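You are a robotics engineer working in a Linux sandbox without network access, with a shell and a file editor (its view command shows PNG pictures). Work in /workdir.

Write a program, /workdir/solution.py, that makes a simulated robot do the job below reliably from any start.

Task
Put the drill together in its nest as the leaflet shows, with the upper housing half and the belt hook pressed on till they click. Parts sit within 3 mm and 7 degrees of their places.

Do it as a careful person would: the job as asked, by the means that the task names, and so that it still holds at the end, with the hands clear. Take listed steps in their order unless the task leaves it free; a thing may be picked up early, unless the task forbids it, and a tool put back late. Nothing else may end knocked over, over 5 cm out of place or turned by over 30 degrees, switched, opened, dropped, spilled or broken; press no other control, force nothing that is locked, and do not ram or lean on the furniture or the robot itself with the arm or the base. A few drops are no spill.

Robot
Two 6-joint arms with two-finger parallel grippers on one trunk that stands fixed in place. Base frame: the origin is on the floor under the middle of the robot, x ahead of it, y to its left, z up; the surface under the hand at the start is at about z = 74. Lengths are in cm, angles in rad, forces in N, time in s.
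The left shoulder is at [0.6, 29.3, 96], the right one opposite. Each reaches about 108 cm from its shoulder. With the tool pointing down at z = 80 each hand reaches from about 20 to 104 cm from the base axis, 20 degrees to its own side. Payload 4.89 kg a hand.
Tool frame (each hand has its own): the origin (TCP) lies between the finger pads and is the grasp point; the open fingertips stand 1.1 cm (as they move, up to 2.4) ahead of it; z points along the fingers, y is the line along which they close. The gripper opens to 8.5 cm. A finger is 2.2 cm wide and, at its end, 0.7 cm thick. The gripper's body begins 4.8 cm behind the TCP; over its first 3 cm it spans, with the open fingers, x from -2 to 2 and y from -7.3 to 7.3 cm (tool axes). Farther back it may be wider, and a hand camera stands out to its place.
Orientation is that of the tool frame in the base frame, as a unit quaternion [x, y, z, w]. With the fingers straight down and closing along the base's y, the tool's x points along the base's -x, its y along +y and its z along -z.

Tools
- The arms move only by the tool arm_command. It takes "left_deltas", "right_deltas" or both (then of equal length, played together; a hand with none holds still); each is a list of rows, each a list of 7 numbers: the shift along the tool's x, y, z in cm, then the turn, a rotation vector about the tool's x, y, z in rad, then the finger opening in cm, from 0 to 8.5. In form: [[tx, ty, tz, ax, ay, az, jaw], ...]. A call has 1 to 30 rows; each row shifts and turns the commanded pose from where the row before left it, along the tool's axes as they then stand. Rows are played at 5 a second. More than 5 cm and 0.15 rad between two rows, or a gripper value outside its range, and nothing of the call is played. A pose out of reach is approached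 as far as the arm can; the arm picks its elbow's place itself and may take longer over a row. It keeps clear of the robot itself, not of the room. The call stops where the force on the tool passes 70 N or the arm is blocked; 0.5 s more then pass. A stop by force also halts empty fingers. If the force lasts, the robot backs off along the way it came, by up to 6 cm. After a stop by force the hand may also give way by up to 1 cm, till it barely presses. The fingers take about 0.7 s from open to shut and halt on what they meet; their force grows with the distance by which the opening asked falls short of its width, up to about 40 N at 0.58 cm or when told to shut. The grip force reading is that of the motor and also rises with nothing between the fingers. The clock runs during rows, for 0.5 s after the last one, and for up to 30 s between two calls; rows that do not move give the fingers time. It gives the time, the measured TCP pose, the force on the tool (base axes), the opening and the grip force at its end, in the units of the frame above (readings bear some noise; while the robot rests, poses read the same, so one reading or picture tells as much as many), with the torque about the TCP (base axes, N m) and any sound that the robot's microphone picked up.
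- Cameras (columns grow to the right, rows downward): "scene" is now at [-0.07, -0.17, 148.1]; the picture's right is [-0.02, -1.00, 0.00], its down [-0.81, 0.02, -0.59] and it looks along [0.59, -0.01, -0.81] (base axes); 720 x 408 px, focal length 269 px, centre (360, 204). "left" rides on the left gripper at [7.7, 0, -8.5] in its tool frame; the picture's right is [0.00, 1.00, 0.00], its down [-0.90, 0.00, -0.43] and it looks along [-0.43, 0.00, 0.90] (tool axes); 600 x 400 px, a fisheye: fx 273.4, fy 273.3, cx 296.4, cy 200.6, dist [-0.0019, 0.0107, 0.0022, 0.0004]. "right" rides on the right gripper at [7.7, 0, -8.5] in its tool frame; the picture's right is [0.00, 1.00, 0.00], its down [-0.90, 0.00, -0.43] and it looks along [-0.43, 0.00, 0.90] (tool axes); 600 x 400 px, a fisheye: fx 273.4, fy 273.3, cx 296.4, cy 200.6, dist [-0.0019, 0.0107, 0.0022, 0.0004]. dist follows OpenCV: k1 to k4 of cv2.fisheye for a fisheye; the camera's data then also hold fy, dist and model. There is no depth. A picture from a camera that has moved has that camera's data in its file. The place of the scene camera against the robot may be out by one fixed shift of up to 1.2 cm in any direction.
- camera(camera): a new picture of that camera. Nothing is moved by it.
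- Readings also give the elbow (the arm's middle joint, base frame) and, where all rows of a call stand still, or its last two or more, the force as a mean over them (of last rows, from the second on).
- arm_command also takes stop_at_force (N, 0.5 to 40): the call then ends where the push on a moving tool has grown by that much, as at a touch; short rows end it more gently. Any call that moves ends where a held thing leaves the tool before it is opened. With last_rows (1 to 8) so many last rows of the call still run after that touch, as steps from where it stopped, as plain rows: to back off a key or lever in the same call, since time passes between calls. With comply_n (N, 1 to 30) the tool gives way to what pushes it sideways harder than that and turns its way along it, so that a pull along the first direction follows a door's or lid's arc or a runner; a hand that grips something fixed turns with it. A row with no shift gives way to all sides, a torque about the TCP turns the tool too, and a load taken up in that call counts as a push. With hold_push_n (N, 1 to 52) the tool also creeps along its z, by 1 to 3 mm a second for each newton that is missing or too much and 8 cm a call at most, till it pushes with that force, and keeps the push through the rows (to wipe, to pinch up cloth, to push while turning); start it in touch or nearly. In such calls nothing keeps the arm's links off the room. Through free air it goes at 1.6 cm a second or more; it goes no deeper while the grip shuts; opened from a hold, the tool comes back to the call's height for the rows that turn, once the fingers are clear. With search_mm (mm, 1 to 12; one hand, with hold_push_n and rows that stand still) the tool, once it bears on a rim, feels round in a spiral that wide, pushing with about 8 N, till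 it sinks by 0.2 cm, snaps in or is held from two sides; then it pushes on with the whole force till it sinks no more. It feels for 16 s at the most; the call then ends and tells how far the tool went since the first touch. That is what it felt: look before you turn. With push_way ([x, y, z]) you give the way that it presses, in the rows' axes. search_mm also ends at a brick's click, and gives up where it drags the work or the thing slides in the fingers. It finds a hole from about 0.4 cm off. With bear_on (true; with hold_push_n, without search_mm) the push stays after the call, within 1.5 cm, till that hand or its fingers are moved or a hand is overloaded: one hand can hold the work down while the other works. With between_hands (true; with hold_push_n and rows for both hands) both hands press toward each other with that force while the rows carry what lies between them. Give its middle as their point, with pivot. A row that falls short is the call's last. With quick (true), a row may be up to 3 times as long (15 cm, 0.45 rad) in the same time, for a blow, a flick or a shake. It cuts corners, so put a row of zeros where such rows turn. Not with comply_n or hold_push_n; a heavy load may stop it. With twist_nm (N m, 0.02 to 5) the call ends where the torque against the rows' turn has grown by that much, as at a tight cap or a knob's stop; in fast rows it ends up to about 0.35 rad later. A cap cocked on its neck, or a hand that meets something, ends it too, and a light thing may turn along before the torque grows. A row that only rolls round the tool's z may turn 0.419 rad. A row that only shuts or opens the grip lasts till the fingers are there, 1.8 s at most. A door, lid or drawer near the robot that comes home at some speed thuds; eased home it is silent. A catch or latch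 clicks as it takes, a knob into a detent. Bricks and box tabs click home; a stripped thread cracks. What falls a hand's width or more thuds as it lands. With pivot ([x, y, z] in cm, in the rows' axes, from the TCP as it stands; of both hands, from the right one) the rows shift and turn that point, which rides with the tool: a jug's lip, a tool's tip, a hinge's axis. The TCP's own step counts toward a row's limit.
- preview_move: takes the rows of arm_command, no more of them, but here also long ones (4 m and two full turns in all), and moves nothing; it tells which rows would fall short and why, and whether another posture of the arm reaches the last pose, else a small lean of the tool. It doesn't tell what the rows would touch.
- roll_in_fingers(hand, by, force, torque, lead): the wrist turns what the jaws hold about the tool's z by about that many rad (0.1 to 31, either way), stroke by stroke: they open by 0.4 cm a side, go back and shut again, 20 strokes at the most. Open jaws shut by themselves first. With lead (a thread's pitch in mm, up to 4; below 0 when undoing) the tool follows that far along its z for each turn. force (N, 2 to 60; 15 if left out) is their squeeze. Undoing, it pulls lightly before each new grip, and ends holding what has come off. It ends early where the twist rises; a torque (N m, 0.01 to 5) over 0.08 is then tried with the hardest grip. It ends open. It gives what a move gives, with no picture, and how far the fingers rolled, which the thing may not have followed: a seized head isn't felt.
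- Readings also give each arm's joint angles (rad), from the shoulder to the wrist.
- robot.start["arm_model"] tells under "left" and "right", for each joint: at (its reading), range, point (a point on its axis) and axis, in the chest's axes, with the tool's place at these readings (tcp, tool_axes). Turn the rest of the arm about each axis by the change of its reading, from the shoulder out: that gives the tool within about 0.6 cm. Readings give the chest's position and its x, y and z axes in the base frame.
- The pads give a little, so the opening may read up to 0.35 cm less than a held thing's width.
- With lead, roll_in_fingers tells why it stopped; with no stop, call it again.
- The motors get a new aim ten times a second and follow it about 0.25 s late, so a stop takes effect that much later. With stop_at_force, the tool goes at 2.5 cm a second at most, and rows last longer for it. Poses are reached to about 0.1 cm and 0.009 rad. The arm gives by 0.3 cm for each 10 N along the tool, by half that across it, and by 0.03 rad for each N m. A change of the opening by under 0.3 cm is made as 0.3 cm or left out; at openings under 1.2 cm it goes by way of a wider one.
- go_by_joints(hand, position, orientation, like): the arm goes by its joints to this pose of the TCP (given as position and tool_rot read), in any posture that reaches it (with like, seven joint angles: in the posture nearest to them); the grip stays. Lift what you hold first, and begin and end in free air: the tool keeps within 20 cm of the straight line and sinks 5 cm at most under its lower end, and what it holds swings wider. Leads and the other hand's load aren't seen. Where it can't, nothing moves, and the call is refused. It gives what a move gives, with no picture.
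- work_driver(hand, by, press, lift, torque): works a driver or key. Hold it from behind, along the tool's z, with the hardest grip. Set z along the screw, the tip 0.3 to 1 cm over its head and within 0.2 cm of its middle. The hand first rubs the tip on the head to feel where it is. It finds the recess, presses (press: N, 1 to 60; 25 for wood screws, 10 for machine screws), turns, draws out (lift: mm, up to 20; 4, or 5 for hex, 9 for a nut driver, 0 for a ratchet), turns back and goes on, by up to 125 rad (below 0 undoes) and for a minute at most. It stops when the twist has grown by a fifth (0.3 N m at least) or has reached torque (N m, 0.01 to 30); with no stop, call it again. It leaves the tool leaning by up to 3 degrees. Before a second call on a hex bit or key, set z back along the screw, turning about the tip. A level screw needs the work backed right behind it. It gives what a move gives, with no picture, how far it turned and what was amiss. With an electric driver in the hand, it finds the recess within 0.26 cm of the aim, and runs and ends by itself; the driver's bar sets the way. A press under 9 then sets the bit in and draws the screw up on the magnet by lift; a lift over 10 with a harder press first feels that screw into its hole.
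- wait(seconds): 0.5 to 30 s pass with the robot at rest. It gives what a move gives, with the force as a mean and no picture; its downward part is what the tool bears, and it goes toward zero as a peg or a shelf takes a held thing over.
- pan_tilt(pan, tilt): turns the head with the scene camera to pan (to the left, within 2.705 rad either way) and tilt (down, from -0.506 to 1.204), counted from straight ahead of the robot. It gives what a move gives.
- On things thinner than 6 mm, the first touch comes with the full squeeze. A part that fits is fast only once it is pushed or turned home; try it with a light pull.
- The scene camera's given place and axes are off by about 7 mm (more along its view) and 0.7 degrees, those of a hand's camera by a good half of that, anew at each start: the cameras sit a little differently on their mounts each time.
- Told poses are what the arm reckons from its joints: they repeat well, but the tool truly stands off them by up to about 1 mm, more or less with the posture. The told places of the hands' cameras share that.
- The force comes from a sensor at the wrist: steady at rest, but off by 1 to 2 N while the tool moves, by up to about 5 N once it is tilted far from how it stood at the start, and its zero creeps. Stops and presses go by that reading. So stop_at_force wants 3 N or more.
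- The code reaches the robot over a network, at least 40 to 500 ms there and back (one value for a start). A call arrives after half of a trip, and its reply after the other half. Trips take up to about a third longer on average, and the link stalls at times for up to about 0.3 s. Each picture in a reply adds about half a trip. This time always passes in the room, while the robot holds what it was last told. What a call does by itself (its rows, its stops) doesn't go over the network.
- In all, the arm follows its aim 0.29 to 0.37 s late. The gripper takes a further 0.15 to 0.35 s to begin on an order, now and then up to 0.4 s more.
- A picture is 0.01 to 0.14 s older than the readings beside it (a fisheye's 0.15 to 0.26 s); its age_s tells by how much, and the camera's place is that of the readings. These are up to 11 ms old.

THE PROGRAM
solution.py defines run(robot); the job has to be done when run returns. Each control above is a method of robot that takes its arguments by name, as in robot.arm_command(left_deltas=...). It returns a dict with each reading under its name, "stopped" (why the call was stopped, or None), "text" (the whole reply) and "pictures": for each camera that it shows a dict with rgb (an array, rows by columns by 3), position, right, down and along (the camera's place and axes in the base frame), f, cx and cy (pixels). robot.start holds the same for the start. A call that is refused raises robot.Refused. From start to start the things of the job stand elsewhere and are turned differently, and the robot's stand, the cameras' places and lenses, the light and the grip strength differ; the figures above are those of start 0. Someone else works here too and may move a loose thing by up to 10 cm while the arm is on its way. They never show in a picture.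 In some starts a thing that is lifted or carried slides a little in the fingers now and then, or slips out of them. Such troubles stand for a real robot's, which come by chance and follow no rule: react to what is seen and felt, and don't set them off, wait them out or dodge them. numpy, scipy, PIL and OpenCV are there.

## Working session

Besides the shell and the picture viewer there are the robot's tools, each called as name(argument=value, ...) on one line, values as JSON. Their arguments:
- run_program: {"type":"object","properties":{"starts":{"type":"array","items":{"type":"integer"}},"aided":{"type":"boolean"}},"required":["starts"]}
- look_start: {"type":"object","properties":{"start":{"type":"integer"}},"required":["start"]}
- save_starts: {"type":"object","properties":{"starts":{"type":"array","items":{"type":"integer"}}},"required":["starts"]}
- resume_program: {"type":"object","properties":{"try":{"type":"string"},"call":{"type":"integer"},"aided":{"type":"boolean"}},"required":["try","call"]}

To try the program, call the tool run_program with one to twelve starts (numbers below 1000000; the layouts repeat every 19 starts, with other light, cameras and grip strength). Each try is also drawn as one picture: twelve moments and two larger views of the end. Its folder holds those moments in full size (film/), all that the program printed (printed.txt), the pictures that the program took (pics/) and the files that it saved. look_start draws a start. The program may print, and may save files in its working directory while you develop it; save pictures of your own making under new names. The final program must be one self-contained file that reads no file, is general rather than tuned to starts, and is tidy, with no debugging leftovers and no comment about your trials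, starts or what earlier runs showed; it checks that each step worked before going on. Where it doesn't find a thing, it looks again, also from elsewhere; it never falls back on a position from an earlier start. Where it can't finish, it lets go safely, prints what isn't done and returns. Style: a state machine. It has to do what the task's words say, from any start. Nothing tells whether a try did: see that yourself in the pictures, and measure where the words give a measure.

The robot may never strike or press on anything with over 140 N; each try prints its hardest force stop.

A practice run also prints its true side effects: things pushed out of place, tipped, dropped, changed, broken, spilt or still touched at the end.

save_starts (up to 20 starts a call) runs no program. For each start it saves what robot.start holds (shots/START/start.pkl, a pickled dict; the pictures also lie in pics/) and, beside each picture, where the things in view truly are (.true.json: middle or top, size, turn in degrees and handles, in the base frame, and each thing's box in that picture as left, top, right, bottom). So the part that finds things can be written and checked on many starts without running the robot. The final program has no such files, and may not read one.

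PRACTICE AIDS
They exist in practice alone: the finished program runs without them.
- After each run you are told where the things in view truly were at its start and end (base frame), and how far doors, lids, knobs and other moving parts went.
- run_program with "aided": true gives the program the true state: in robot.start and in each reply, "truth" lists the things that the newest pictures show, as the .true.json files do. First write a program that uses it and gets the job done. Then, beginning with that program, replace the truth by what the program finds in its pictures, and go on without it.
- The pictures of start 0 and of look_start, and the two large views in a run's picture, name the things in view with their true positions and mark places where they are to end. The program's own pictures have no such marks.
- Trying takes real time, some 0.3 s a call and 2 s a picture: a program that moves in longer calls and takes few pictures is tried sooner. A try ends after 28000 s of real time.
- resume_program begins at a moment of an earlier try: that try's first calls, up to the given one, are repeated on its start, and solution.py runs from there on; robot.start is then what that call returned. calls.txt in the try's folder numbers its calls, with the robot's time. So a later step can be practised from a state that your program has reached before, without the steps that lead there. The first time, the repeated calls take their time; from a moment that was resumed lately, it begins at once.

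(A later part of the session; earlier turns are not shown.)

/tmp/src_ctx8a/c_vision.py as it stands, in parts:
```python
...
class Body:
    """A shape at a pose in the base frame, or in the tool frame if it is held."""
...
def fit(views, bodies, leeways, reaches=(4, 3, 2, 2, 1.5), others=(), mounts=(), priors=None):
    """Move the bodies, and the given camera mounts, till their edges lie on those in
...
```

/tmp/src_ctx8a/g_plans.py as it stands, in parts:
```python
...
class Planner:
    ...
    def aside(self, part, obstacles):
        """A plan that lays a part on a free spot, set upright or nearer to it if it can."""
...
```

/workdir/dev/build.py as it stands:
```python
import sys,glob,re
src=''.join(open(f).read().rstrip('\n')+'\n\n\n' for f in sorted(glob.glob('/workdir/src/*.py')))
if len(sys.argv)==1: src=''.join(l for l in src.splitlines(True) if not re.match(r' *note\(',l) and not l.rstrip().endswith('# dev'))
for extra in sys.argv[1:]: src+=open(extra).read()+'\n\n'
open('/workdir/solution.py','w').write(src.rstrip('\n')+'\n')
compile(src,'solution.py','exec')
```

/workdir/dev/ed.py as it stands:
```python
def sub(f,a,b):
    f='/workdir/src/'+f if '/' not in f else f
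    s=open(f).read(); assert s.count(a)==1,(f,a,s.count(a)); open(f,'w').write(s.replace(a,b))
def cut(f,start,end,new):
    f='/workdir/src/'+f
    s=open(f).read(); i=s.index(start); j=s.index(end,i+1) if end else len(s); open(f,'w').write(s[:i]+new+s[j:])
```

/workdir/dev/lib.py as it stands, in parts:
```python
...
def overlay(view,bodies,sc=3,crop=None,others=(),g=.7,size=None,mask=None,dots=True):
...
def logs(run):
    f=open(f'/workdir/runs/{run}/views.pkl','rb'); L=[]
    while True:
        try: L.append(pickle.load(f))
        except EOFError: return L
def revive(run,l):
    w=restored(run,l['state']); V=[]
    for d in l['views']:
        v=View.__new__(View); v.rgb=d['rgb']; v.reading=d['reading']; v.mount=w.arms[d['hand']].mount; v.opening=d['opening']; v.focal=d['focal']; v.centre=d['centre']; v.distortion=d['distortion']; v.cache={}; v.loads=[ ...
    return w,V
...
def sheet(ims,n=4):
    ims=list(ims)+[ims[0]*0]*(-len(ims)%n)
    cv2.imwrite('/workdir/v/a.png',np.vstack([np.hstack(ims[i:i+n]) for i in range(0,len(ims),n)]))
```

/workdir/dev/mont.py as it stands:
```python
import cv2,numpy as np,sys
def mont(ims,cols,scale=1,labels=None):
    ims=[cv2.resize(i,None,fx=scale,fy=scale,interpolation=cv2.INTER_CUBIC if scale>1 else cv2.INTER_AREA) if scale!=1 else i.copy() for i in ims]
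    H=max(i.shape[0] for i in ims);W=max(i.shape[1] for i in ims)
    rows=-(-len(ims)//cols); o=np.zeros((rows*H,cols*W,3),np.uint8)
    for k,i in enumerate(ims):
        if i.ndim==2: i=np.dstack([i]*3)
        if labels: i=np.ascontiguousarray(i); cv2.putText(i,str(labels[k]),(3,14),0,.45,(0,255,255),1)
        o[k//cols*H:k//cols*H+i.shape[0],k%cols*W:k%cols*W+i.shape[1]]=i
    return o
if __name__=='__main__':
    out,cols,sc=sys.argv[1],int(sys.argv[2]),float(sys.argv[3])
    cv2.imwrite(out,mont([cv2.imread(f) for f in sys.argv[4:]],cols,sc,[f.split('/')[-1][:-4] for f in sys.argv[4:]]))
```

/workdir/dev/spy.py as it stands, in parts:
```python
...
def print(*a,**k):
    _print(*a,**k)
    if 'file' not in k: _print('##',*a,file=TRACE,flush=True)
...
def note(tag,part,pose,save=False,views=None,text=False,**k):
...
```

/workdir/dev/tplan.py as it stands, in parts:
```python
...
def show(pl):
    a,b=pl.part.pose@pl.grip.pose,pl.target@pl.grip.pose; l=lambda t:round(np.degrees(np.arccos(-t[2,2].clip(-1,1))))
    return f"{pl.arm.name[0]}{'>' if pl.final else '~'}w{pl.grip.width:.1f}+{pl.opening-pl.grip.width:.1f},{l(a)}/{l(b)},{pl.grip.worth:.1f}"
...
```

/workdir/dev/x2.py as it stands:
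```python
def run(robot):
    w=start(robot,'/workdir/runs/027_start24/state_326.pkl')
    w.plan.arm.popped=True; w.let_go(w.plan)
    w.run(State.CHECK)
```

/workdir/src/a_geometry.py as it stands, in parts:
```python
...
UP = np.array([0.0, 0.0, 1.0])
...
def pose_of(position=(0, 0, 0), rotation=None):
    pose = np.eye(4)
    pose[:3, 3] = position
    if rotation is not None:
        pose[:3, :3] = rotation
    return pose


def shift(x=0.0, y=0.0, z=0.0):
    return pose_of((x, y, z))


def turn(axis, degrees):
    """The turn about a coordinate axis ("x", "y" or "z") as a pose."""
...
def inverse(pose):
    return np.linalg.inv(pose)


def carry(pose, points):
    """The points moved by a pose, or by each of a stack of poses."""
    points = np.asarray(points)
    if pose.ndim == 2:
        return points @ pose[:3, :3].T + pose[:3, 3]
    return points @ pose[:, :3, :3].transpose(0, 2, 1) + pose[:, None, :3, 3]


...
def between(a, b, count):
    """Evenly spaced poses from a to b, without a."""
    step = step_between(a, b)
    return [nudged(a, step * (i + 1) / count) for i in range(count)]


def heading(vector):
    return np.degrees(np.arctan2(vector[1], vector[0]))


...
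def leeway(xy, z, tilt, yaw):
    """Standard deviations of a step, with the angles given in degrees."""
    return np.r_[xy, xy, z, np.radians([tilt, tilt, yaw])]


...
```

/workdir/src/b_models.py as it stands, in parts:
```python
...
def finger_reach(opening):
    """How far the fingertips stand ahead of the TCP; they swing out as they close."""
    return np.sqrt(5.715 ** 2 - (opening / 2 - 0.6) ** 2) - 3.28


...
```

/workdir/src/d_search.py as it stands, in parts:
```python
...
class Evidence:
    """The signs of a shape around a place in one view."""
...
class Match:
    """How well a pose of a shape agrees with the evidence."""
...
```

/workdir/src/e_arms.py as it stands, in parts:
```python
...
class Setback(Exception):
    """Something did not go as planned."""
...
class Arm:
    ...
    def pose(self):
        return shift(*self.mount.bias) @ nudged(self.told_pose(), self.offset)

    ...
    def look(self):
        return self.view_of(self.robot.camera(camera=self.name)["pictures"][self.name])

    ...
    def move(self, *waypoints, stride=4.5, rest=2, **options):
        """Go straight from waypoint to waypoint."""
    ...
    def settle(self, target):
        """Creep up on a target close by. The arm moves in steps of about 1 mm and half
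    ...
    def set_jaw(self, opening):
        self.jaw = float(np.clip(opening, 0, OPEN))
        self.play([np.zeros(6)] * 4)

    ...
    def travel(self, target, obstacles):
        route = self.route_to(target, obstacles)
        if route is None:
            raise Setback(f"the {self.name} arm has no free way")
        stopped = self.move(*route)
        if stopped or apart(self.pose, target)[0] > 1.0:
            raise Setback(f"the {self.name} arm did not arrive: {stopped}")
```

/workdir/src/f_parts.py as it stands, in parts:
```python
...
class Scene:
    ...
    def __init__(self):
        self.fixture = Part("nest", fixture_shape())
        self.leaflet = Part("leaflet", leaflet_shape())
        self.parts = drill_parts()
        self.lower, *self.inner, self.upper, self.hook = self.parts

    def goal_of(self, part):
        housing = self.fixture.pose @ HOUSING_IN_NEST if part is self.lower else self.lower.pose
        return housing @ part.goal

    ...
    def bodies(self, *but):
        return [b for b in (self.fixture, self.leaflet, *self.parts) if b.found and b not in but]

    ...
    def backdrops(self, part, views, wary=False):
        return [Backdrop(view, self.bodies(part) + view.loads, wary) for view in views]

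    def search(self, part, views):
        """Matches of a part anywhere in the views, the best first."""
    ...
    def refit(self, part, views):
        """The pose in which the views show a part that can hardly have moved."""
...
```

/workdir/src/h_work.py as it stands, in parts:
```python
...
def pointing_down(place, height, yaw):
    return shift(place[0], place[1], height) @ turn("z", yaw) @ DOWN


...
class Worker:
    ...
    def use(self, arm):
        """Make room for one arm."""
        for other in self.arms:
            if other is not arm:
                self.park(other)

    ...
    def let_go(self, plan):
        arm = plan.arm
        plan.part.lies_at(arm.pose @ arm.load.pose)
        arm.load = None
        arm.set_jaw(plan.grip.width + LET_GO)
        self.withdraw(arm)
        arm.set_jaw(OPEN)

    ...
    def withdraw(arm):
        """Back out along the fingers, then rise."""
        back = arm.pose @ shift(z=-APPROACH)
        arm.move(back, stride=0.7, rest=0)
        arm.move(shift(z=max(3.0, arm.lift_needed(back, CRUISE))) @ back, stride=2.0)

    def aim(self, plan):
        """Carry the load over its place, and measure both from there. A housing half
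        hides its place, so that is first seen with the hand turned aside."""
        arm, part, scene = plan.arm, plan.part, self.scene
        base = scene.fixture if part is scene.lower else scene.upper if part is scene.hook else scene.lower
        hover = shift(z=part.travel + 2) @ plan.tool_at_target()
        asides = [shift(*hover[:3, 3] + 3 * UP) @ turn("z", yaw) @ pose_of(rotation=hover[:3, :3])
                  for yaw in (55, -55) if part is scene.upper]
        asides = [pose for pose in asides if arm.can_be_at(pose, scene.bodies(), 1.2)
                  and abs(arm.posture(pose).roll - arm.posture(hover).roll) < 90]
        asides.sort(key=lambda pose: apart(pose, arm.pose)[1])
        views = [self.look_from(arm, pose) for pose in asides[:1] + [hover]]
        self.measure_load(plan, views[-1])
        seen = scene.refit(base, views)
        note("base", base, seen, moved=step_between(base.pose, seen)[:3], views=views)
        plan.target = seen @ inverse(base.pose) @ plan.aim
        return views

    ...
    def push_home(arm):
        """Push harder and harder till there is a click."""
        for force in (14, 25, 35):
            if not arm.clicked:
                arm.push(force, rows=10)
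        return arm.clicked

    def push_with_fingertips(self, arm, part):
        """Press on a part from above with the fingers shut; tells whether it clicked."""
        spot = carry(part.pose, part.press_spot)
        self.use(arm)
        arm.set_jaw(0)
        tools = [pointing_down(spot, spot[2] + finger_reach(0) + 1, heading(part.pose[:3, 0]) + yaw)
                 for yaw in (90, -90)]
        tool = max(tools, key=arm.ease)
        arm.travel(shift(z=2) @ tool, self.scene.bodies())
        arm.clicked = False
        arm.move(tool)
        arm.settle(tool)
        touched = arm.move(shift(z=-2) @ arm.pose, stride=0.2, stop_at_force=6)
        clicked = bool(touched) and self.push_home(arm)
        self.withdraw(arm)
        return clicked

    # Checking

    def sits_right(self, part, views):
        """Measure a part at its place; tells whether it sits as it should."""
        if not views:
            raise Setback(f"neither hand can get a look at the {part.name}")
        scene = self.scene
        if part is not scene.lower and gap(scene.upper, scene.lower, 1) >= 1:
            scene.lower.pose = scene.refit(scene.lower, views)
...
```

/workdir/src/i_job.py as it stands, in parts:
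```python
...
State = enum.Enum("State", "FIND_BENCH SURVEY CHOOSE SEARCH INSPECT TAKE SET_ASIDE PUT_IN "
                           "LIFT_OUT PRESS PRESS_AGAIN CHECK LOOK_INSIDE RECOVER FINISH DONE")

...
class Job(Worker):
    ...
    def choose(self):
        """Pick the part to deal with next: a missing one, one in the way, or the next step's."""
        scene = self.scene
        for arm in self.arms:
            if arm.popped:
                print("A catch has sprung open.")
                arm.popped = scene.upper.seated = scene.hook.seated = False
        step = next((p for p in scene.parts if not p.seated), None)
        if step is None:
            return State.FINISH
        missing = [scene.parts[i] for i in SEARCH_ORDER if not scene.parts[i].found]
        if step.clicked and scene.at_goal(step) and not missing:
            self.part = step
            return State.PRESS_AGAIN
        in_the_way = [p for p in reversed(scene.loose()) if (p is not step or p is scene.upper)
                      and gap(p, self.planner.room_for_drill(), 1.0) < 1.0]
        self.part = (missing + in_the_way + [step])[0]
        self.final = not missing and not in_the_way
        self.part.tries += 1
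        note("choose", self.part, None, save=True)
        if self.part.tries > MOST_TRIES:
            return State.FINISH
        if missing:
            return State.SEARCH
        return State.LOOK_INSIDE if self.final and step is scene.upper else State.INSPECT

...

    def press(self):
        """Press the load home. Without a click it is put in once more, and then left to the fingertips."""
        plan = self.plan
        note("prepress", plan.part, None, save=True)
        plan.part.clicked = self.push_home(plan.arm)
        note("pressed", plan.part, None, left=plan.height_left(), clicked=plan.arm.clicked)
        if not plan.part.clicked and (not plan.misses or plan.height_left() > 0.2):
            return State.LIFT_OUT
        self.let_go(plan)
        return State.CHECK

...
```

```bash
cd /workdir/dev; export OMP_NUM_THREADS=1 OPENBLAS_NUM_THREADS=1; grep -h "touch gear" ../runs/0[23]*/trace.txt | sed 's/.*left=\([^ ]*\).*/\1/' | sort -n | tr '\n' ' '; echo; cat > t65.py <<'EOF'
from lib import *
for r in sorted(glob.glob('/workdir/runs/03[1456]*/views.pkl')+glob.glob('/workdir/runs/029*/views.pkl')):
    run=r.split('/')[-2]
    for l in logs(run):
        if l['tag']!='seat' or l['name']!='gear selector': continue
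        w,V=revive(run,l); sc=w.scene; part=sc.parts[6]; goal=sc.goal_of(part)
        ev=[Evidence(b,part.shape,goal[:3,3],part.shape.radius+1) for b in sc.backdrops(part,V)]
        S=[]
        for a in(0,6,12,18):
            best=None
            for dy in(0,-.15,.15):
                b=Body(part.shape,goal@shift(0,dy,-.85)@turn('x',-a)@shift(z=.85))
                fit(V,[b],[leeway(.15,.1,.01,1.5)],(4,3,2,1.5),sc.bodies(part)); m=Match(b.pose,ev)
                if best is None or m.merit>best.merit: best=m
            S.append(best)
        k=int(np.argmax([m.merit for m in S]))
        print(run,l['n'],'t',l['truth'][part.name]['tilt']%180,'merit',np.array([m.merit for m in S]),'edges',np.array([m.edges for m in S]),k*6,(inverse(goal)@S[k].pose@(0,0,-.85,1))[:3]+(0,0,.85),flush=True)
EOF
time python t65.py
```

```text
-0.37 -0.19 -0.12 -0.09 -0.08 -0.07 -0.07 -0.07 -0.06 -0.06 -0.06 -0.06 -0.06 -0.05 -0.05 -0.03 -0.03 -0.03 -0.03 -0.02 -0.02 -0.01 -0.01 -0.01 -0.01 -0.00 -0.00 -0.00 -0.00 0.00 0.01 0.01 0.02 0.03 0.03 0.04 0.05 0.05 0.06 0.06 0.07 0.07 0.08 0.08 0.08 0.09 0.09 0.10 0.12 0.14 0.18 0.19 0.22 0.22 0.22 0.23 0.23 0.26 0.28 0.86 
029_start27 323 t 0 merit [1.88 1.72 0.81 1.01] edges [0.36 0.37 0.22 0.26] 0 [-0.03 -0.01 -0.  ]
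029_start27 356 t 0 merit [1.77 1.45 1.24 1.27] edges [0.45 0.41 0.28 0.31] 0 [-0.01 -0.05  0.03]
029_start29 284 t 0 merit [1.36 1.24 1.19 0.84] edges [0.36 0.35 0.33 0.22] 0 [-0.04 -0.    0.01]
029_start29 318 t 0 merit [1.19 1.11 0.88 0.83] edges [0.31 0.29 0.21 0.21] 0 [-0.05 -0.   -0.04]
029_start39 328 t 0 merit [1.78 1.68 0.71 0.91] edges [0.37 0.38 0.19 0.24] 0 [-0.   -0.1   0.02]
029_start39 366 t 0 merit [1.53 1.5  0.97 1.03] edges [0.38 0.42 0.24 0.27] 0 [-0.02 -0.1  -0.02]
029_start40 293 t 0 merit [1.32 1.36 0.63 0.51] edges [0.33 0.32 0.17 0.18] 6 [-0.02 -0.26 -0.07]
029_start40 325 t 0 merit [0.64 0.52 0.3  0.27] edges [0.21 0.22 0.11 0.1 ] 0 [-0.01 -0.11 -0.02]
029_start41 313 t 0 merit [1.29 1.26 0.34 0.46] edges [0.31 0.28 0.15 0.13] 0 [-0.04 -0.06  0.04]
029_start41 343 t 0 merit [0.99 0.91 0.46 0.49] edges [0.34 0.35 0.19 0.19] 0 [-0.04 -0.14  0.02]
029_start41 371 t 0 merit [1.82 1.65 1.11 1.18] edges [0.45 0.45 0.26 0.25] 0 [-0.   -0.05  0.06]
031_start54 268 t 0 merit [1.69 1.67 1.49 0.79] edges [0.37 0.35 0.37 0.18] 0 [ 0.    0.01 -0.1 ]
031_start54 300 t 0 merit [2.09 1.86 1.58 1.37] edges [0.52 0.51 0.44 0.29] 0 [ 0.02  0.02 -0.07]
031_start56 271 t 0 merit [1.52 1.33 0.74 0.97] edges [0.35 0.33 0.19 0.21] 0 [-0.01 -0.03 -0.01]
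031_start56 308 t 0 merit [1.21 1.11 0.81 0.62] edges [0.45 0.47 0.37 0.25] 0 [-0.01 -0.01 -0.03]
031_start56 337 t 0 merit [1.98 1.64 1.09 1.24] edges [0.48 0.46 0.25 0.27] 0 [ 0.   -0.05  0.05]
031_start57 246 t 0 merit [1.49 1.36 1.31 0.4 ] edges [0.39 0.38 0.37 0.19] 0 [-0.   -0.01 -0.03]
031_start57 279 t 0 merit [1.59 1.4  1.19 0.47] edges [0.53 0.54 0.48 0.24] 0 [ 0.    0.01 -0.06]
031_start93 248 t 0 merit [0.9  0.9  0.42 0.53] edges [0.26 0.25 0.06 0.16] 6 [-0.09 -0.19 -0.  ]
031_start93 282 t 0 merit [2.3  1.9  1.89 1.63] edges [0.55 0.55 0.37 0.31] 0 [-0.04 -0.01  0.12]
034_start109 292 t 0 merit [1.76 1.76 1.59 1.13] edges [0.35 0.36 0.34 0.2 ] 6 [-0.02 -0.2  -0.01]
034_start109 326 t 0 merit [1.29 1.28 1.3  1.28] edges [0.27 0.2  0.2  0.2 ] 12 [-0.05 -0.15  0.  ]
034_start44 295 t 0 merit [1.93 1.94 1.65 0.84] edges [0.42 0.41 0.39 0.2 ] 6 [ 0.01 -0.19 -0.01]
034_start44 327 t 0 merit [1.4  1.3  1.23 1.04] edges [0.31 0.3  0.26 0.22] 0 [-0.01 -0.03  0.04]
034_start49 265 t 0 merit [1.62 1.4  1.21 0.76] edges [0.34 0.37 0.32 0.19] 0 [ 0.06 -0.02 -0.01]
034_start49 297 t 0 merit [1.1  1.03 0.73 0.74] edges [0.27 0.27 0.15 0.17] 0 [ 0.02 -0.04  0.05]
034_start50 276 t 0 merit [1.8  1.72 1.55 0.78] edges [0.41 0.39 0.38 0.19] 0 [ 0.01 -0.01 -0.06]
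034_start50 310 t 0 merit [1.09 1.07 0.78 0.84] edges [0.28 0.29 0.17 0.2 ] 0 [ 0.   -0.02 -0.03]
034_start71 267 t 0 merit [1.94 1.87 1.39 1.33] edges [0.38 0.39 0.21 0.22] 0 [-0.09 -0.03  0.01]
034_start71 300 t 0 merit [2.2  1.87 1.35 1.46] edges [0.5  0.48 0.23 0.28] 0 [-0.06 -0.05  0.  ]
035_start60 360 t 0 merit [1.89 1.82 0.84 0.75] edges [0.36 0.37 0.2  0.19] 0 [-0.03 -0.1   0.08]
035_start60 390 t 0 merit [1.42 1.42 1.31 1.05] edges [0.28 0.24 0.21 0.18] 0 [-0.06 -0.03  0.03]
035_start61 261 t 0 merit [1.99 1.7  1.05 1.04] edges [0.49 0.46 0.25 0.24] 0 [-0.   -0.03 -0.03]
035_start61 295 t 0 merit [0.9  0.87 0.53 0.61] edges [0.21 0.2  0.1  0.12] 0 [ 0.04 -0.   -0.04]
035_start62 258 t 0 merit [2.24 1.87 1.1  1.16] edges [0.51 0.49 0.24 0.26] 0 [-0.04 -0.04 -0.02]
035_start62 288 t 0 merit [2.18 2.04 1.39 1.5 ] edges [0.5  0.5  0.28 0.3 ] 0 [ 0.   -0.   -0.05]
035_start65 222 t 0 merit [1.93 1.66 1.12 0.95] edges [0.4  0.38 0.24 0.24] 0 [ 0.   -0.03  0.04]
035_start65 253 t 0 merit [1.06 1.04 0.77 0.84] edges [0.27 0.27 0.18 0.21] 0 [-0.    0.   -0.07]
035_start72 341 t 0 merit [1.83 1.68 1.34 1.09] edges [0.3  0.31 0.25 0.21] 0 [-0.09 -0.05  0.08]
035_start72 375 t 0 merit [1.48 1.45 0.7  0.78] edges [0.46 0.5  0.25 0.27] 0 [-0.07 -0.01 -0.03]
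036_start200 275 t 0 merit [1.84 1.49 1.52 1.2 ] edges [0.32 0.33 0.33 0.21] 0 [-0.05  0.03 -0.07]
036_start200 307 t 0 merit [1.03 1.02 0.55 0.62] edges [0.34 0.4  0.22 0.24] 0 [-0.03 -0.   -0.02]
036_start201 276 t 0 merit [1.91 1.75 1.33 1.02] edges [0.37 0.41 0.33 0.24] 0 [-0.04 -0.   -0.  ]
036_start201 310 t 0 merit [2.27 1.88 1.17 1.23] edges [0.59 0.55 0.27 0.31] 0 [-0.06 -0.04  0.02]
036_start202 280 t 0 merit [1.6  1.58 1.35 0.79] edges [0.38 0.38 0.36 0.21] 0 [-0.04 -0.03 -0.05]
036_start202 311 t 0 merit [1.21 1.16 0.66 0.85] edges [0.29 0.27 0.18 0.2 ] 0 [-0.01 -0.03 -0.01]
036_start203 323 t 18 merit [0.69 1.25 0.92 0.73] edges [0.23 0.3  0.23 0.23] 6 [-0.05  0.12 -0.2 ]
036_start203 377 t 8 merit [ 0.78  0.77 -0.18 -0.05] edges [0.19 0.21 0.08 0.1 ] 0 [ 0.   -0.08  0.07]
036_start203 413 t 9 merit [1.15 1.05 0.45 0.45] edges [0.3  0.31 0.17 0.18] 0 [-0.06 -0.14  0.  ]
036_start204 272 t 0 merit [1.62 1.58 1.44 0.67] edges [0.38 0.38 0.36 0.18] 0 [-0.02  0.01 -0.13]
036_start204 304 t 0 merit [1.33 1.29 0.66 0.69] edges [0.39 0.43 0.2  0.21] 0 [-0.02 -0.02 -0.03]
real	0m31.413s
user	0m30.038s
sys	0m1.181s
```

```bash
cd /workdir/dev; export OMP_NUM_THREADS=1 OPENBLAS_NUM_THREADS=1; cat > t66.py <<'EOF'
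from lib import *
ims=[]
for run,n in(('036_start203',323),('036_start203',377),('036_start204',272)):
    for l in logs(run):
        if l['tag']!='seat' or l['name']!='gear selector' or l['n']!=n: continue
        w,V=revive(run,l); sc=w.scene; part=sc.parts[6]; goal=sc.goal_of(part); t=l['truth'][part.name]
        print(t, goal[:3,3], [v.eye-goal[:3,3] for v in V])
        for v in V:
            for a in(t['tilt']%180,-(t['tilt']%180)):
                b=Body(part.shape,pose_of(t['centre'],(goal@turn('x',-a))[:3,:3]))
                fit(V,[b],[leeway(.15,.1,.01,1.5)],(4,3,2,1.5),sc.bodies(part)); print(a,b.position-t['centre'])
                ims.append(overlay(v,[b],crop=(goal[:3,3],1.8),size=300,others=sc.bodies(part)))
sheet(ims,4)
EOF
python t66.py
```

```text
{'name': 'gear selector', 'centre': [75.0, -3.3, 78.7], 'size': [2.4, 0.9, 1.8], 'yaw': -90.0, 'tilt': 18, 'foot_top_z': [77.7, 79.7]} [74.94 -3.44 78.81] [array([-6.7 ,  3.43, 13.18]), array([ 0.25, -7.21, 13.2 ])]
18 [ 0.05 -0.05 -0.16]
-18 [-0.01 -0.07  0.06]
18 [ 0.05 -0.05 -0.16]
-18 [-0.01 -0.07  0.06]
{'name': 'gear selector', 'centre': [74.9, -3.3, 78.8], 'size': [2.4, 0.9, 1.8], 'yaw': -91.0, 'tilt': 8, 'foot_top_z': [77.8, 79.7]} [75.16 -3.51 78.81] [array([-4.25,  6.31, 13.45]), array([-3.55, -6.37, 13.45])]
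8 [ 0.06 -0.09 -0.03]
-8 [-0.1   0.12 -0.01]
8 [ 0.06 -0.09 -0.03]
-8 [-0.1   0.12 -0.01]
{'name': 'gear selector', 'centre': [69.8, 7.0, 78.8], 'size': [2.4, 0.9, 1.8], 'yaw': -90.0, 'tilt': 0, 'foot_top_z': [77.9, 79.7]} [69.86  6.98 78.8 ] [array([-6.9 , -4.12, 14.1 ]), array([-0.09,  7.95, 14.12])]
0 [ 0.08  0.01 -0.12]
0 [ 0.08  0.01 -0.12]
0 [ 0.08  0.01 -0.12]
0 [ 0.08  0.01 -0.12]
```

View /workdir/v/a.png

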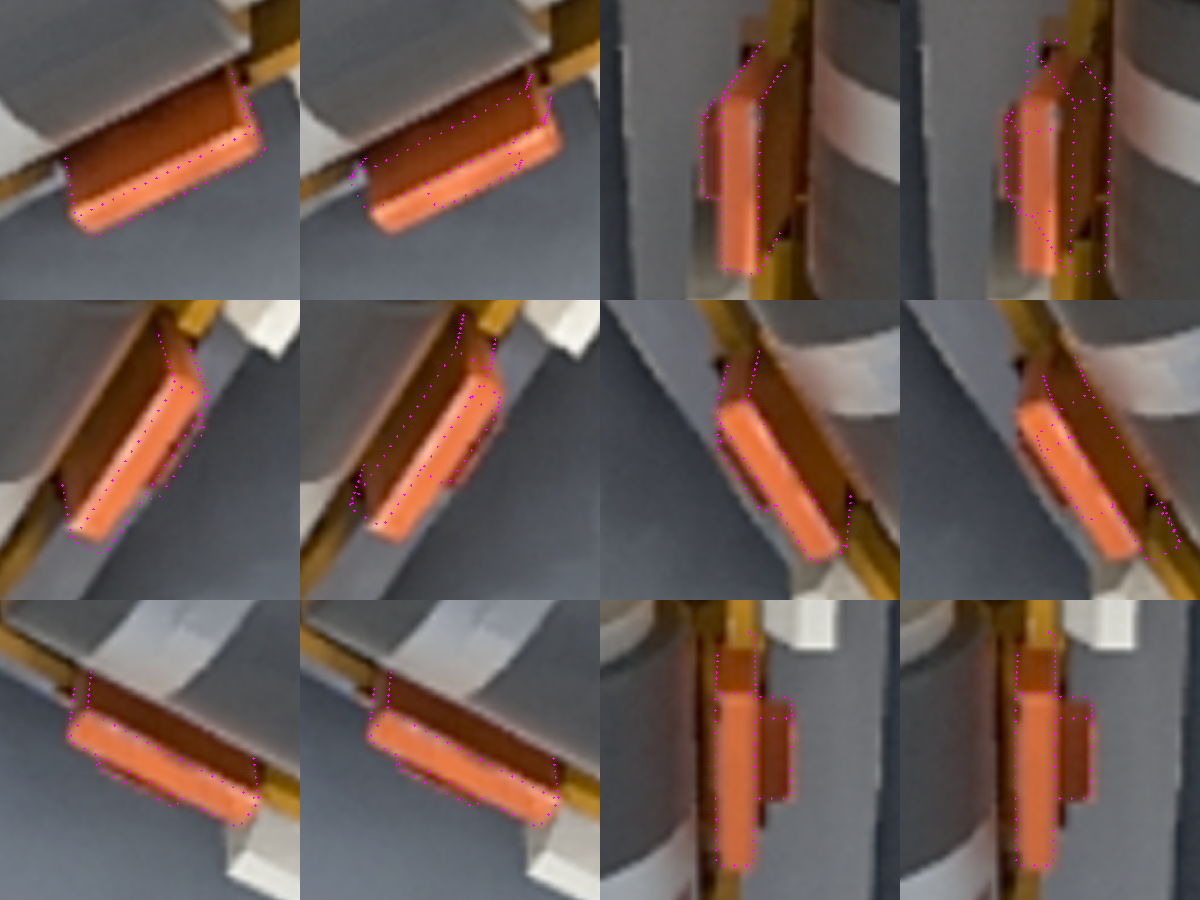

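```bash
cd /workdir; python - <<'EOF'
import glob,re,collections
D=collections.defaultdict(list)
for f in sorted(glob.glob('runs/029*/trace.txt')+glob.glob('runs/03*/trace.txt')):
    L=open(f).read().split('\n'); final=False
    for i,l in enumerate(L):
        if ' base ' in l: final=True
        if ' choose ' in l: final=False
        m=re.match(r'\s*\d+ touch (\w+) left=(\S+)',l)
        if m and final:
            s=''
            for k in L[i+1:i+5]:
                q=re.search(r"first touch': (\[.*\])",k)
                if q and 'NEW' in k: s=q.group(1).replace(' ','')
                if ' touch ' in k or 'choose' in k or 'entry' in k: break
            D[m.group(1)].append((float(m.group(2)),s))
for k,v in D.items(): print(k,' '.join(f'{a}{b}' for a,b in sorted(v)))
EOF
grep -h "in hand gear" runs/029*/trace.txt runs/03*/trace.txt | awk '{print $NF}' | sort | uniq -c; cat src/e_arms.py
```

```text
lower -0.09 -0.08 -0.07 -0.06 -0.05 -0.04 -0.03 -0.02 -0.0 0.0 -0.0 0.0 -0.0 0.01 0.01 0.01 0.01 0.02 0.02 0.02 0.03 0.03 0.03 0.03 0.03 0.04 0.04 0.04 0.05 0.05 0.05 0.06 0.07 0.07 0.08 0.09 0.12
drive -0.41 -0.39 -0.38 -0.37 -0.37 -0.34 -0.33 -0.33 -0.32 -0.32 -0.31 -0.31 -0.31 -0.31 -0.31 -0.31 -0.31 -0.3 -0.3 -0.29 -0.29 -0.29 -0.29 -0.28 -0.28 -0.27 -0.26 -0.26 -0.25 -0.23 -0.2 -0.19 -0.19 -0.19 -0.13 -0.03
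speed -0.09 -0.05 -0.01 -0.01 -0.0 -0.0 0.0 0.0 0.01 0.01 0.01 0.02 0.02 0.03 0.03 0.03 0.04 0.05 0.09 0.09 0.1 0.1 0.1 0.1 0.11 0.12 0.12 0.12 0.12 0.14 0.15 0.17 0.18 0.2 0.24
motor -0.25 0.0 -0.0 0.01 0.02 0.02 0.03 0.03 0.04 0.04 0.05 0.05 0.05 0.05 0.06 0.06 0.06 0.06 0.06 0.07 0.07 0.07 0.09 0.09 0.1 0.12 0.12 0.13 0.13 0.14 0.15 0.15 0.15 0.16 0.17 0.2 0.21 0.21 0.24 0.25 0.26 0.27 0.28[0.01,-0.28,0.02] 0.31[-0.05,-0.21,-0.02]
termina -0.17 -0.09 -0.08 -0.08 -0.07 -0.07 -0.06 -0.06 -0.06 -0.06 -0.05 -0.05 -0.04 -0.03 -0.03 -0.03 -0.02 -0.02 -0.02 -0.02 -0.01 -0.0 -0.0 0.01 0.01 0.05 0.06 0.09 0.74[-0.15,-0.29,0.05]
lamp -0.08 -0.05 -0.04 -0.03 -0.02 -0.02 -0.02 -0.02 -0.01 -0.01 0.0 -0.0 -0.0 -0.0 0.01 0.02 0.02 0.02 0.02 0.03 0.03 0.04 0.05 0.06 0.06 0.07 0.08 0.13
gear -0.09 -0.06 -0.05 -0.03 -0.03 -0.03 -0.03 -0.02 -0.01 -0.01 -0.01 -0.01 0.0 -0.0 -0.0 0.01 0.01 0.03 0.04 0.05 0.05 0.07 0.12 0.22 0.22 0.23 0.26 0.28[-0.2,-0.18,-0.4] 0.86[-0.09,0.16,-0.8]
reversi -0.29 -0.24 -0.17 -0.14 -0.13 -0.12 -0.12 -0.09 -0.09 -0.09 -0.09 -0.09 -0.08 -0.08 -0.07 -0.06 -0.05 -0.05 -0.02 -0.02 -0.02 0.0 0.04 0.14 0.17 0.19 1.74[0.06,-0.33,0.01] 1.84[-0.18,-0.11,0.0]
upper 0.09 0.1 0.1 0.12 0.12 0.12 0.13 0.13 0.13 0.13 0.14 0.14 0.14 0.14 0.15 0.15 0.15 0.16 0.16 0.16 0.16 0.17 0.17 0.18 0.19 0.19 0.19 0.2 0.74 0.87
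belt -0.28 0.08 0.1 0.1 0.1 0.1 0.11 0.14 0.15 0.15 0.15 0.16 0.16 0.16 0.16 0.16 0.16 0.17 0.18 0.18 0.19 0.2 0.21 0.21 0.26 0.36 0.36 0.38 0.49[-0.21,0.26,-0.3]
      6 t0
     18 t1
      2 t177
      2 t179
      1 t180
      1 t2
      3 t3
      3 t4
      1 t7
      1 t8
# ----------------------------------------------------------------------------
# The arms: reach, clearance and moves.
# ----------------------------------------------------------------------------

CRUISE = TABLE + 7.5    # Nothing that lies or stands loose on the table is higher.
DOWN = pose_of(rotation=np.diag([-1.0, 1.0, -1.0]))
OPEN = 8.5


class Setback(Exception):
    """Something did not go as planned."""


def gap(a, b, most):
    """The clearance between two bodies, up to `most`."""
    if np.linalg.norm(a.position - b.position) > a.shape.radius + b.shape.radius + most:
        return most
    relative = inverse(b.pose) @ a.pose
    most = b.shape.gap_to(carry(relative, a.shape.probes), most)
    return a.shape.gap_to(carry(inverse(relative), b.shape.probes), most)


def clearance(body, obstacles, most):
    """The clearance of a body from the table and the obstacles, up to `most`."""
    least = min(most, body.lowest() - TABLE)
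    for obstacle in obstacles:
        if least <= 0:
            break
        least = gap(body, obstacle, least)
    return least


def hand_at(pose, opening):
    return Body(hand_shape(round(opening, 1)), pose)


class Posture:
    """How an arm stands for a pose of its tool, with the elbow up."""

    UPPER, FORE, WRIST, TOOL, OFFSET = 42.5, 39.2, 10.0, 24.2, 13.4

    def __init__(self, side, pose):
        base = np.array([6.0, 42.0 * side, 96.0])
        wrist = pose[:3, 3] - self.TOOL * pose[:3, 2]
        distance = max(np.linalg.norm((wrist - base)[:2]), self.OFFSET)
        self.pan = heading(wrist - base) + side * np.degrees(np.arcsin(self.OFFSET / distance))
        outward, across = turn("z", self.pan)[:3, :2].T
        link = unit(np.cross(pose[:3, 2], across))
        knuckle = wrist - self.WRIST * link
        span = np.hypot((knuckle - base) @ outward, knuckle[2] - base[2])
        cos = (span ** 2 - self.UPPER ** 2 - self.FORE ** 2) / (2 * self.UPPER * self.FORE)
        self.bend = np.degrees(np.arccos(np.clip(cos, -1, 1)))
        self.roll = np.degrees(np.arctan2(-link @ pose[:3, 1], -link @ pose[:3, 0]))
        self.joints = np.array([wrist, knuckle, knuckle + side * 12.7 * across])
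        self.possible = distance > 28 and 16 < self.bend < 150 and abs(self.roll) < 168


class Arm:
    """One arm with its gripper and camera. Poses are those that the camera tells."""

    def __init__(self, robot, name, readings):
        self.robot, self.name, self.readings = robot, name, readings
        self.side = 1 if name == "left" else -1
        self.mount = Mount()
        self.offset = np.zeros(6)
        self.jaw = OPEN
        self.load = None
        self.clicked = self.popped = False

    def reading(self, key):
        return np.array(self.readings[f"{self.name}_{key}"], float)

    def told_pose(self):
        return pose_of(self.reading("position"),
                       Rotation.from_quat(self.reading("tool_rot")).as_matrix())

    @property
    def pose(self):
        return shift(*self.mount.bias) @ nudged(self.told_pose(), self.offset)

    @property
    def width(self):
        return float(np.clip(self.reading("grip_width"), 0, OPEN))

    @property
    def force(self):
        return self.reading("ft_force")

    def view_of(self, picture):
        view = View(picture, self.mount, self.width, [self.load] if self.load else [])
        self.offset = step_between(self.told_pose(), view.reading @ TOOL_IN_CAMERA)
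        return view

    def look(self):
        return self.view_of(self.robot.camera(camera=self.name)["pictures"][self.name])

    def posture(self, pose):
        return Posture(self.side, pose)

    def play(self, rows, **options):
        """Play rows of shift and turn; tells why they were stopped, if they were."""
        rows = [[float(v) for v in row] + [float(self.jaw)] for row in rows]
        for first in range(0, len(rows), 30):
            reply = self.robot.arm_command(**{f"{self.name}_deltas": rows[first:first + 30]}, **options)
            self.readings.update(reply)
            heard = str(reply.get("heard"))
            self.clicked |= "snap" in heard or "click" in heard
            self.popped |= "pop" in heard
            if reply["stopped"]:
                return reply["stopped"]
        return None

    def move(self, *waypoints, stride=4.5, rest=2, **options):
        """Go straight from waypoint to waypoint."""
        rows, here = [], self.pose
        for waypoint in waypoints:
            distance, angle = apart(here, waypoint)
            for pose in between(here, waypoint, int(max(distance / stride, angle / 8)) + 1):
                rows.append(step_between(np.eye(4), inverse(here) @ pose))
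                here = pose
        return self.play(rows + [np.zeros(6)] * rest, **options)

    def settle(self, target):
        """Creep up on a target close by. The arm moves in steps of about 1 mm and half
        a degree, so the demands are eased from try to try."""
        for ease in (1.0, 1.2, 1.4, 1.7, 2.0):
            step = step_between(self.pose, target)
            if np.linalg.norm(step[:2]) < 0.04 * ease and abs(step[3:]).max() < 0.004 * ease:
                return
            self.move(nudged(self.pose, 0.7 * step), rest=1)

    def push(self, force, rows, **options):
        """Bear down with a force for some rows."""
        self.play([np.zeros(6)] * rows, hold_push_n=force, push_way=(-self.pose[2, :3]).tolist(), **options)

    def set_jaw(self, opening):
        self.jaw = float(np.clip(opening, 0, OPEN))
        self.play([np.zeros(6)] * 4)

    def bodies_at(self, pose):
        """The hand and its load at a pose of the tool."""
        bodies = [hand_at(pose, max(self.width, self.jaw))]
        return bodies + ([Body(self.load.shape, pose @ self.load.pose)] if self.load else [])

    def ease(self, pose):
        """0 for a pose that the arm takes at ease, less for one at the end of its reach."""
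        posture = self.posture(pose)
        if not posture.possible:
            return -np.inf
        return -0.02 * max(0, 45 - posture.bend) - 0.001 * abs(posture.roll) - 0.001 * abs(posture.pan)

    def stands_clear(self, pose, obstacles):
        posture = self.posture(pose)
        return posture.possible and all(
            o.shape.gap_to(carry(inverse(o.pose), posture.joints), 8) >= 8 for o in obstacles)

    def can_be_at(self, pose, obstacles, margin):
        return (self.stands_clear(pose, obstacles)
                and all(clearance(b, obstacles, margin) >= margin for b in self.bodies_at(pose)))

    def lift_needed(self, pose, floor):
        """How far a pose has to rise for hand and load to be above a height."""
        lowest = min(body.lowest() for body in self.bodies_at(pose))
        return max(0.0, floor - lowest)

    def raised(self, pose, floor):
        """A pose raised above a floor, or as far towards it as the arm reaches."""
        lifts = np.linspace(self.lift_needed(pose, floor), self.lift_needed(pose, CRUISE), 8)
        poses = [shift(z=lift) @ pose for lift in lifts]
        return next((p for p in poses if self.posture(p).possible), poses[-1])

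    def routes(self, start, target):
        """Ways to a target, the shortest first: up, across and down again."""
        for floor in (CRUISE, CRUISE + 5, CRUISE + 11, CRUISE + 21):
            first, last = self.raised(start, floor), self.raised(target, floor)
            yield [first, last, target]
            middle = shift(*(first[:3, 3] + last[:3, 3]) / 2)
            rolls = [self.posture(p).roll for p in (first, last)]
            for ahead, roll in itertools.product((0, -12, 14), (np.mean(rolls), *rolls)):
                place = shift(x=ahead) @ middle @ DOWN
                place = place @ turn("z", self.posture(place).roll - roll)
                yield [first, self.raised(place, floor), last, target]

    def route_to(self, target, obstacles):
        start = self.pose
        for route in self.routes(start, target):
            poses = [route[0]]
            for a, b in zip(route[:-2], route[1:-1]):
                distance, angle = apart(a, b)
                poses += between(a, b, int(max(distance / 2.5, angle / 12)) + 1)
            rolls = [self.posture(p).roll for p in poses]
            if abs(np.diff(rolls)).max() < 60 and all(self.can_be_at(p, obstacles, 0.8) for p in poses[1:]):
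                return route
        return None

    def travel(self, target, obstacles):
        route = self.route_to(target, obstacles)
        if route is None:
            raise Setback(f"the {self.name} arm has no free way")
        stopped = self.move(*route)
        if stopped or apart(self.pose, target)[0] > 1.0:
            raise Setback(f"the {self.name} arm did not arrive: {stopped}")
```

```bash
cd /workdir; python - <<'EOF'
import sys; sys.path.insert(0,'dev')
from ed import *
sub('h_work.py','''        """Carry the load over its place, and measure both from there. A housing half
        hides its place, so that is first seen with the hand turned aside."""''','''        """Carry the load over its place, and measure both from there. Where the load hides
        its place, or has missed it, that is first seen with the hand turned aside."""''')
sub('h_work.py','''for yaw in (55, -55) if part is scene.upper]''','''for yaw in (55, -55) if part is scene.upper or plan.misses]''')
sub('h_work.py','''        seen = scene.refit(base, views)
        note("base"''','''        seen = scene.refit(base, views)
        if len(views) == 1:
            seen = between(base.pose, seen, 2)[0]
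        note("base"''')
cut('h_work.py','''    def push_with_fingertips(self, arm, part):''','''    # Checking''','''    def bring_fingertips(self, arm, place, spot):
        """Shut the fingers and bring their tips down to a spot given in the frame of a
        place, with their narrow sides facing along its y."""
        spot = carry(place, spot)
        tool = max((pointing_down(spot, spot[2] + finger_reach(0), heading(place[:3, 0]) + yaw)
                    for yaw in (90, -90)), key=arm.ease)
        self.use(arm)
        arm.set_jaw(0)
        arm.travel(shift(z=2.5) @ tool, self.scene.bodies())
        if arm.move(tool, stride=0.6, stop_at_force=6):
            raise Setback("the fingertips met something on their way down")
        arm.settle(tool)

    def push_with_fingertips(self, arm, part):
        """Press on a part from above with the fingers shut; tells whether it clicked."""
        self.bring_fingertips(arm, part.pose, np.add(part.press_spot, UP))
        arm.clicked = False
        touched = arm.move(shift(z=-2) @ arm.pose, stride=0.2, stop_at_force=6)
        clicked = bool(touched) and self.push_home(arm)
        self.withdraw(arm)
        return clicked

    def stand_up(self, arm, position):
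        """Push the top of the selector a little past upright with the side of the fingers,
        and ease off, so that it comes to rest on its foot."""
        place = pose_of(position, self.scene.lower.pose[:3, :3])
        self.bring_fingertips(arm, place, (0, 2.1, 0.55))
        outside = arm.pose
        arm.move(shift(*-1.15 * place[:3, 1]) @ outside, stride=0.1, stop_at_force=4)
        note("pushed", self.scene.selector, self.scene.selector.pose, at=carry(inverse(place), arm.pose[:3, 3]), force=arm.force, views=[arm.look()])  # dev
        arm.move(outside, stride=0.07)
        self.withdraw(arm)

''')
sub('f_parts.py','''        self.lower, *self.inner, self.upper, self.hook = self.parts
''','''        self.lower, *self.inner, self.upper, self.hook = self.parts
        self.selector = next(part for part in self.inner if part.name == "gear selector")
''')
sub('i_job.py','''"LIFT_OUT PRESS PRESS_AGAIN CHECK LOOK_INSIDE RECOVER FINISH DONE")''','''"LIFT_OUT STRAIGHTEN PRESS PRESS_AGAIN CHECK LOOK_INSIDE RECOVER FINISH DONE")''')
sub('i_job.py','''            return State.PRESS
        self.let_go(plan)
        return State.CHECK
''','''            return State.PRESS
        self.let_go(plan)
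        return State.STRAIGHTEN if part is self.scene.selector else State.CHECK
''')
sub('i_job.py','''    def press(self):''','''    def straighten(self):
        """The selector's tab can tip it outward in its slot, by too little for the pictures to show."""
        self.stand_up(self.plan.arm, self.plan.target[:3, 3])
        return State.CHECK

    def press(self):''')
EOF
cat dev/res.sh dev/xp.py; grep -n "def between" -A12 src/a_geometry.py; grep -n "# Checking" -B3 -A3 src/h_work.py; sed -n 305,330p runs/036_start203/calls.txt | cut -c1-160
```

```text
#!/bin/bash
# usage: res.sh RUN N [STATE] [extra python lines]
cat > /workdir/dev/x2.py <<EOT
def run(robot):
    w=start(robot,'/workdir/runs/$1/state_$2.pkl')
    $4
    w.run(State.${3:-CHOOSE})
EOT
cd /workdir && python dev/build.py dev/spy.py dev/xp.py dev/x2.py
MOST_SETBACKS=8; MOST_TRIES=12
83:def between(a, b, count):
84-    """Evenly spaced poses from a to b, without a."""
85-    step = step_between(a, b)
86-    return [nudged(a, step * (i + 1) / count) for i in range(count)]
87-
88-
89-def heading(vector):
90-    return np.degrees(np.arctan2(vector[1], vector[0]))
91-
92-
93-def levelled(pose, height):
94-    return shift(*pose[:2, 3], height) @ turn("z", heading(pose[:3, 0]))
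95-
359-        arm.move(outside, stride=0.07)
360-        self.withdraw(arm)
361-
362:    # Checking
363-
364-    def sits_right(self, part, views):
365-        """Measure a part at its place; tells whether it sits as it should."""
305 669.3 s arm_command
306 671.4 s arm_command
307 672.9 s arm_command
308 674.5 s arm_command
309 679.2 s arm_command
310 679.3 s camera
311 681.4 s arm_command
312 682.5 s arm_command
313 683.6 s arm_command
314 685.8 s arm_command
315 693.0 s arm_command
316 695.0 s arm_command
317 696.5 s arm_command
318 698.0 s arm_command
319 700.3 s arm_command
320 702.6 s arm_command
321 702.7 s camera
322 707.2 s arm_command
323 707.3 s camera
324 729.5 s arm_command
325 729.5 s camera
326 734.1 s arm_command
327 734.1 s camera
328 737.0 s arm_command
329 737.0 s camera
330 741.6 s arm_command
```

```bash
cd /workdir; dev/res.sh 036_start203 323 STRAIGHTEN "Job.choose=lambda s: State.DONE; w.arms[1].look(); out(w.robot.T.get('gear selector'))"
```

```text
(no output)
```

resume_program(try="036_start203", call=323, aided=true)

```text
start 203: the program ran to its end; ended at 743 s after 18 calls; force stops 0; side effects: none; picture: runs/037_start203/film.png
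truly, at the start (base frame, cm): lower housing half middle [64.4, 18.0, 76.3], turned -90.0 degrees; drive unit middle [64.5, -15.3, 77.3], turned -36.0 degrees; speed trigger middle [78.8, 2.2, 75.3], turned -84.0 degrees; motor controller middle [52.2, -12.1, 75.4], turned 99.0 degrees; terminal block middle [60.0, -45.6, 76.0], turned -82.0 degrees; lamp module middle [68.3, -2.8, 75.7], turned -124.0 degrees; gear selector middle [41.2, -37.0, 74.9], turned 177.0 degrees; reversing bar middle [56.5, -43.5, 77.4], turned -90.0 degrees; upper housing half middle [48.6, 37.9, 76.3], turned 138.0 degrees; belt hook middle [42.8, 11.3, 74.7], turned 143.0 degrees; leaflet middle [94.0, -11.3, 87.3], turned -97.0 degrees
truly, at the end (base frame, cm): lower housing half middle [64.9, -1.4, 77.2], turned -90.0 degrees; drive unit middle [71.8, -6.6, 78.8], turned -90.0 degrees; speed trigger middle [66.6, -1.7, 78.9], turned -91.0 degrees; motor controller middle [62.3, 0.3, 79.1], turned 90.0 degrees; terminal block middle [56.3, -0.7, 79.1], turned 90.0 degrees; lamp module middle [56.6, -4.2, 79.1], turned -91.0 degrees; gear selector middle [74.8, -3.2, 78.8], turned -90.0 degrees; upper housing half middle [48.6, 37.9, 76.3], turned 138.0 degrees; belt hook middle [42.8, 11.3, 74.7], turned 143.0 degrees; leaflet middle [94.0, -11.3, 87.3], turned -97.0 degrees
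gear selector: in place
Not done: reversing bar, upper housing half, belt hook.
```

```bash
cd /workdir; cat runs/037_start203/trace.txt | cut -c1-220; cd dev; export OMP_NUM_THREADS=1 OPENBLAS_NUM_THREADS=1; cat > t67.py <<'EOF'
from lib import *
ims=[]
for run in sys.argv[1:]:
  for l in logs(run):
    if l['tag'] in('pushed','seat') and l['name']=='gear selector':
        w,V=revive(run,l); sc=w.scene; goal=sc.goal_of(sc.parts[6]); print(run,l['n'],l['tag'],l['truth'].get('gear selector'),l['truth']['lower housing half'])
        for v in V: ims.append(overlay(v,[],crop=(goal[:3,3],2.5),size=300))
sheet(ims,4)
EOF
python t67.py 037_start203; python - <<'EOF'
from lib import *
for l in logs('036_start203'):
    if l['tag'] in('seat','base') and l['n']>280: print(l['n'],l['tag'],l['name'],[ (l['truth'][k]['centre'],l['truth'][k]['tilt']) for k in('lower housing half','terminal block')])
EOF
```

```text
{'name': 'gear selector', 'centre': [75.0, -3.3, 78.7], 'size': [2.4, 0.9, 1.8], 'yaw': -90.0, 'tilt': 18, 'foot_top_z': [77.7, 79.7]}
333 pushed gear at=[0.   0.92 2.96] force=[0.7 1.3 0.1] | e-t[ 0.48 -0.1  -0.44] t3
341 seat gear off=[ 0.11 -0.06 -0.01] angle=0.52 q=0.43 q2=0.43 | e-t[ 0.1  -0.19 -0.  ] t1
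## gear selector: in place
## Not done: reversing bar, upper housing half, belt hook.
PROF RSS 165 look=[1, 2, 1, 1] straighten=[0, 15, 10, 1] check=[0, 10, 5, 2]
037_start203 333 pushed {'name': 'gear selector', 'centre': [74.7, -3.3, 78.8], 'size': [2.4, 0.9, 1.8], 'yaw': -90.0, 'tilt': 3, 'foot_top_z': [77.8, 79.7]} {'name': 'lower housing half', 'centre': [64.9, -1.4, 77.2], 'size': [12.4, 20.2, 4.5], 'yaw': -90.0, 'tilt': 1, 'foot_top_z': [74.7, 79.7]}
037_start203 341 seat {'name': 'gear selector', 'centre': [74.8, -3.2, 78.8], 'size': [2.4, 0.9, 1.8], 'yaw': -90.0, 'tilt': 1, 'foot_top_z': [77.8, 79.7]} {'name': 'lower housing half', 'centre': [64.9, -1.4, 77.2], 'size': [12.4, 20.2, 4.5], 'yaw': -90.0, 'tilt': 1, 'foot_top_z': [74.7, 79.6]}
283 base lower housing half [([65.0, -1.2, 77.1], 0), ([56.3, -0.5, 78.8], 0)]
295 seat lamp module [([64.9, -1.2, 77.0], 0), ([56.2, -0.6, 78.8], 0)]
310 base lower housing half [([64.9, -1.2, 77.0], 0), ([56.2, -0.6, 78.8], 0)]
323 seat gear selector [([64.9, -1.4, 77.2], 1), ([56.3, -0.7, 79.2], 1)]
362 base lower housing half [([64.9, -1.4, 77.1], 0), ([56.3, -0.7, 78.8], 0)]
377 seat gear selector [([65.0, -1.4, 77.1], 0), ([56.3, -0.7, 78.8], 0)]
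394 base lower housing half [([65.0, -1.4, 77.1], 0), ([56.3, -0.7, 78.8], 0)]
409 seat reversing bar [([65.0, -1.4, 77.1], 0), ([56.3, -0.7, 78.8], 0)]
413 seat drive unit [([65.0, -1.4, 77.1], 0), ([56.3, -0.7, 78.8], 0)]
413 seat speed trigger [([65.0, -1.4, 77.1], 0), ([56.3, -0.7, 78.8], 0)]
413 seat motor controller [([65.0, -1.4, 77.1], 0), ([56.3, -0.7, 78.8], 0)]
413 seat terminal block [([65.0, -1.4, 77.1], 0), ([56.3, -0.7, 78.8], 0)]
413 seat lamp module [([65.0, -1.4, 77.1], 0), ([56.3, -0.7, 78.8], 0)]
413 seat gear selector [([65.0, -1.4, 77.1], 0), ([56.3, -0.7, 78.8], 0)]
413 seat reversing bar [([65.0, -1.4, 77.1], 0), ([56.3, -0.7, 78.8], 0)]
417 seat reversing bar [([65.0, -1.4, 77.1], 0), ([56.3, -0.7, 78.8], 0)]
438 base lower housing half [([65.0, -1.4, 77.1], 0), ([56.3, -0.7, 78.8], 0)]
452 seat upper housing half [([65.0, -1.4, 77.1], 0), ([56.3, -0.7, 78.8], 0)]
466 base upper housing half [([65.0, -1.4, 77.1], 0), ([56.3, -0.7, 78.8], 0)]
484 seat belt hook [([64.9, -1.2, 77.1], 0), ([56.2, -0.6, 78.8], 0)]
```

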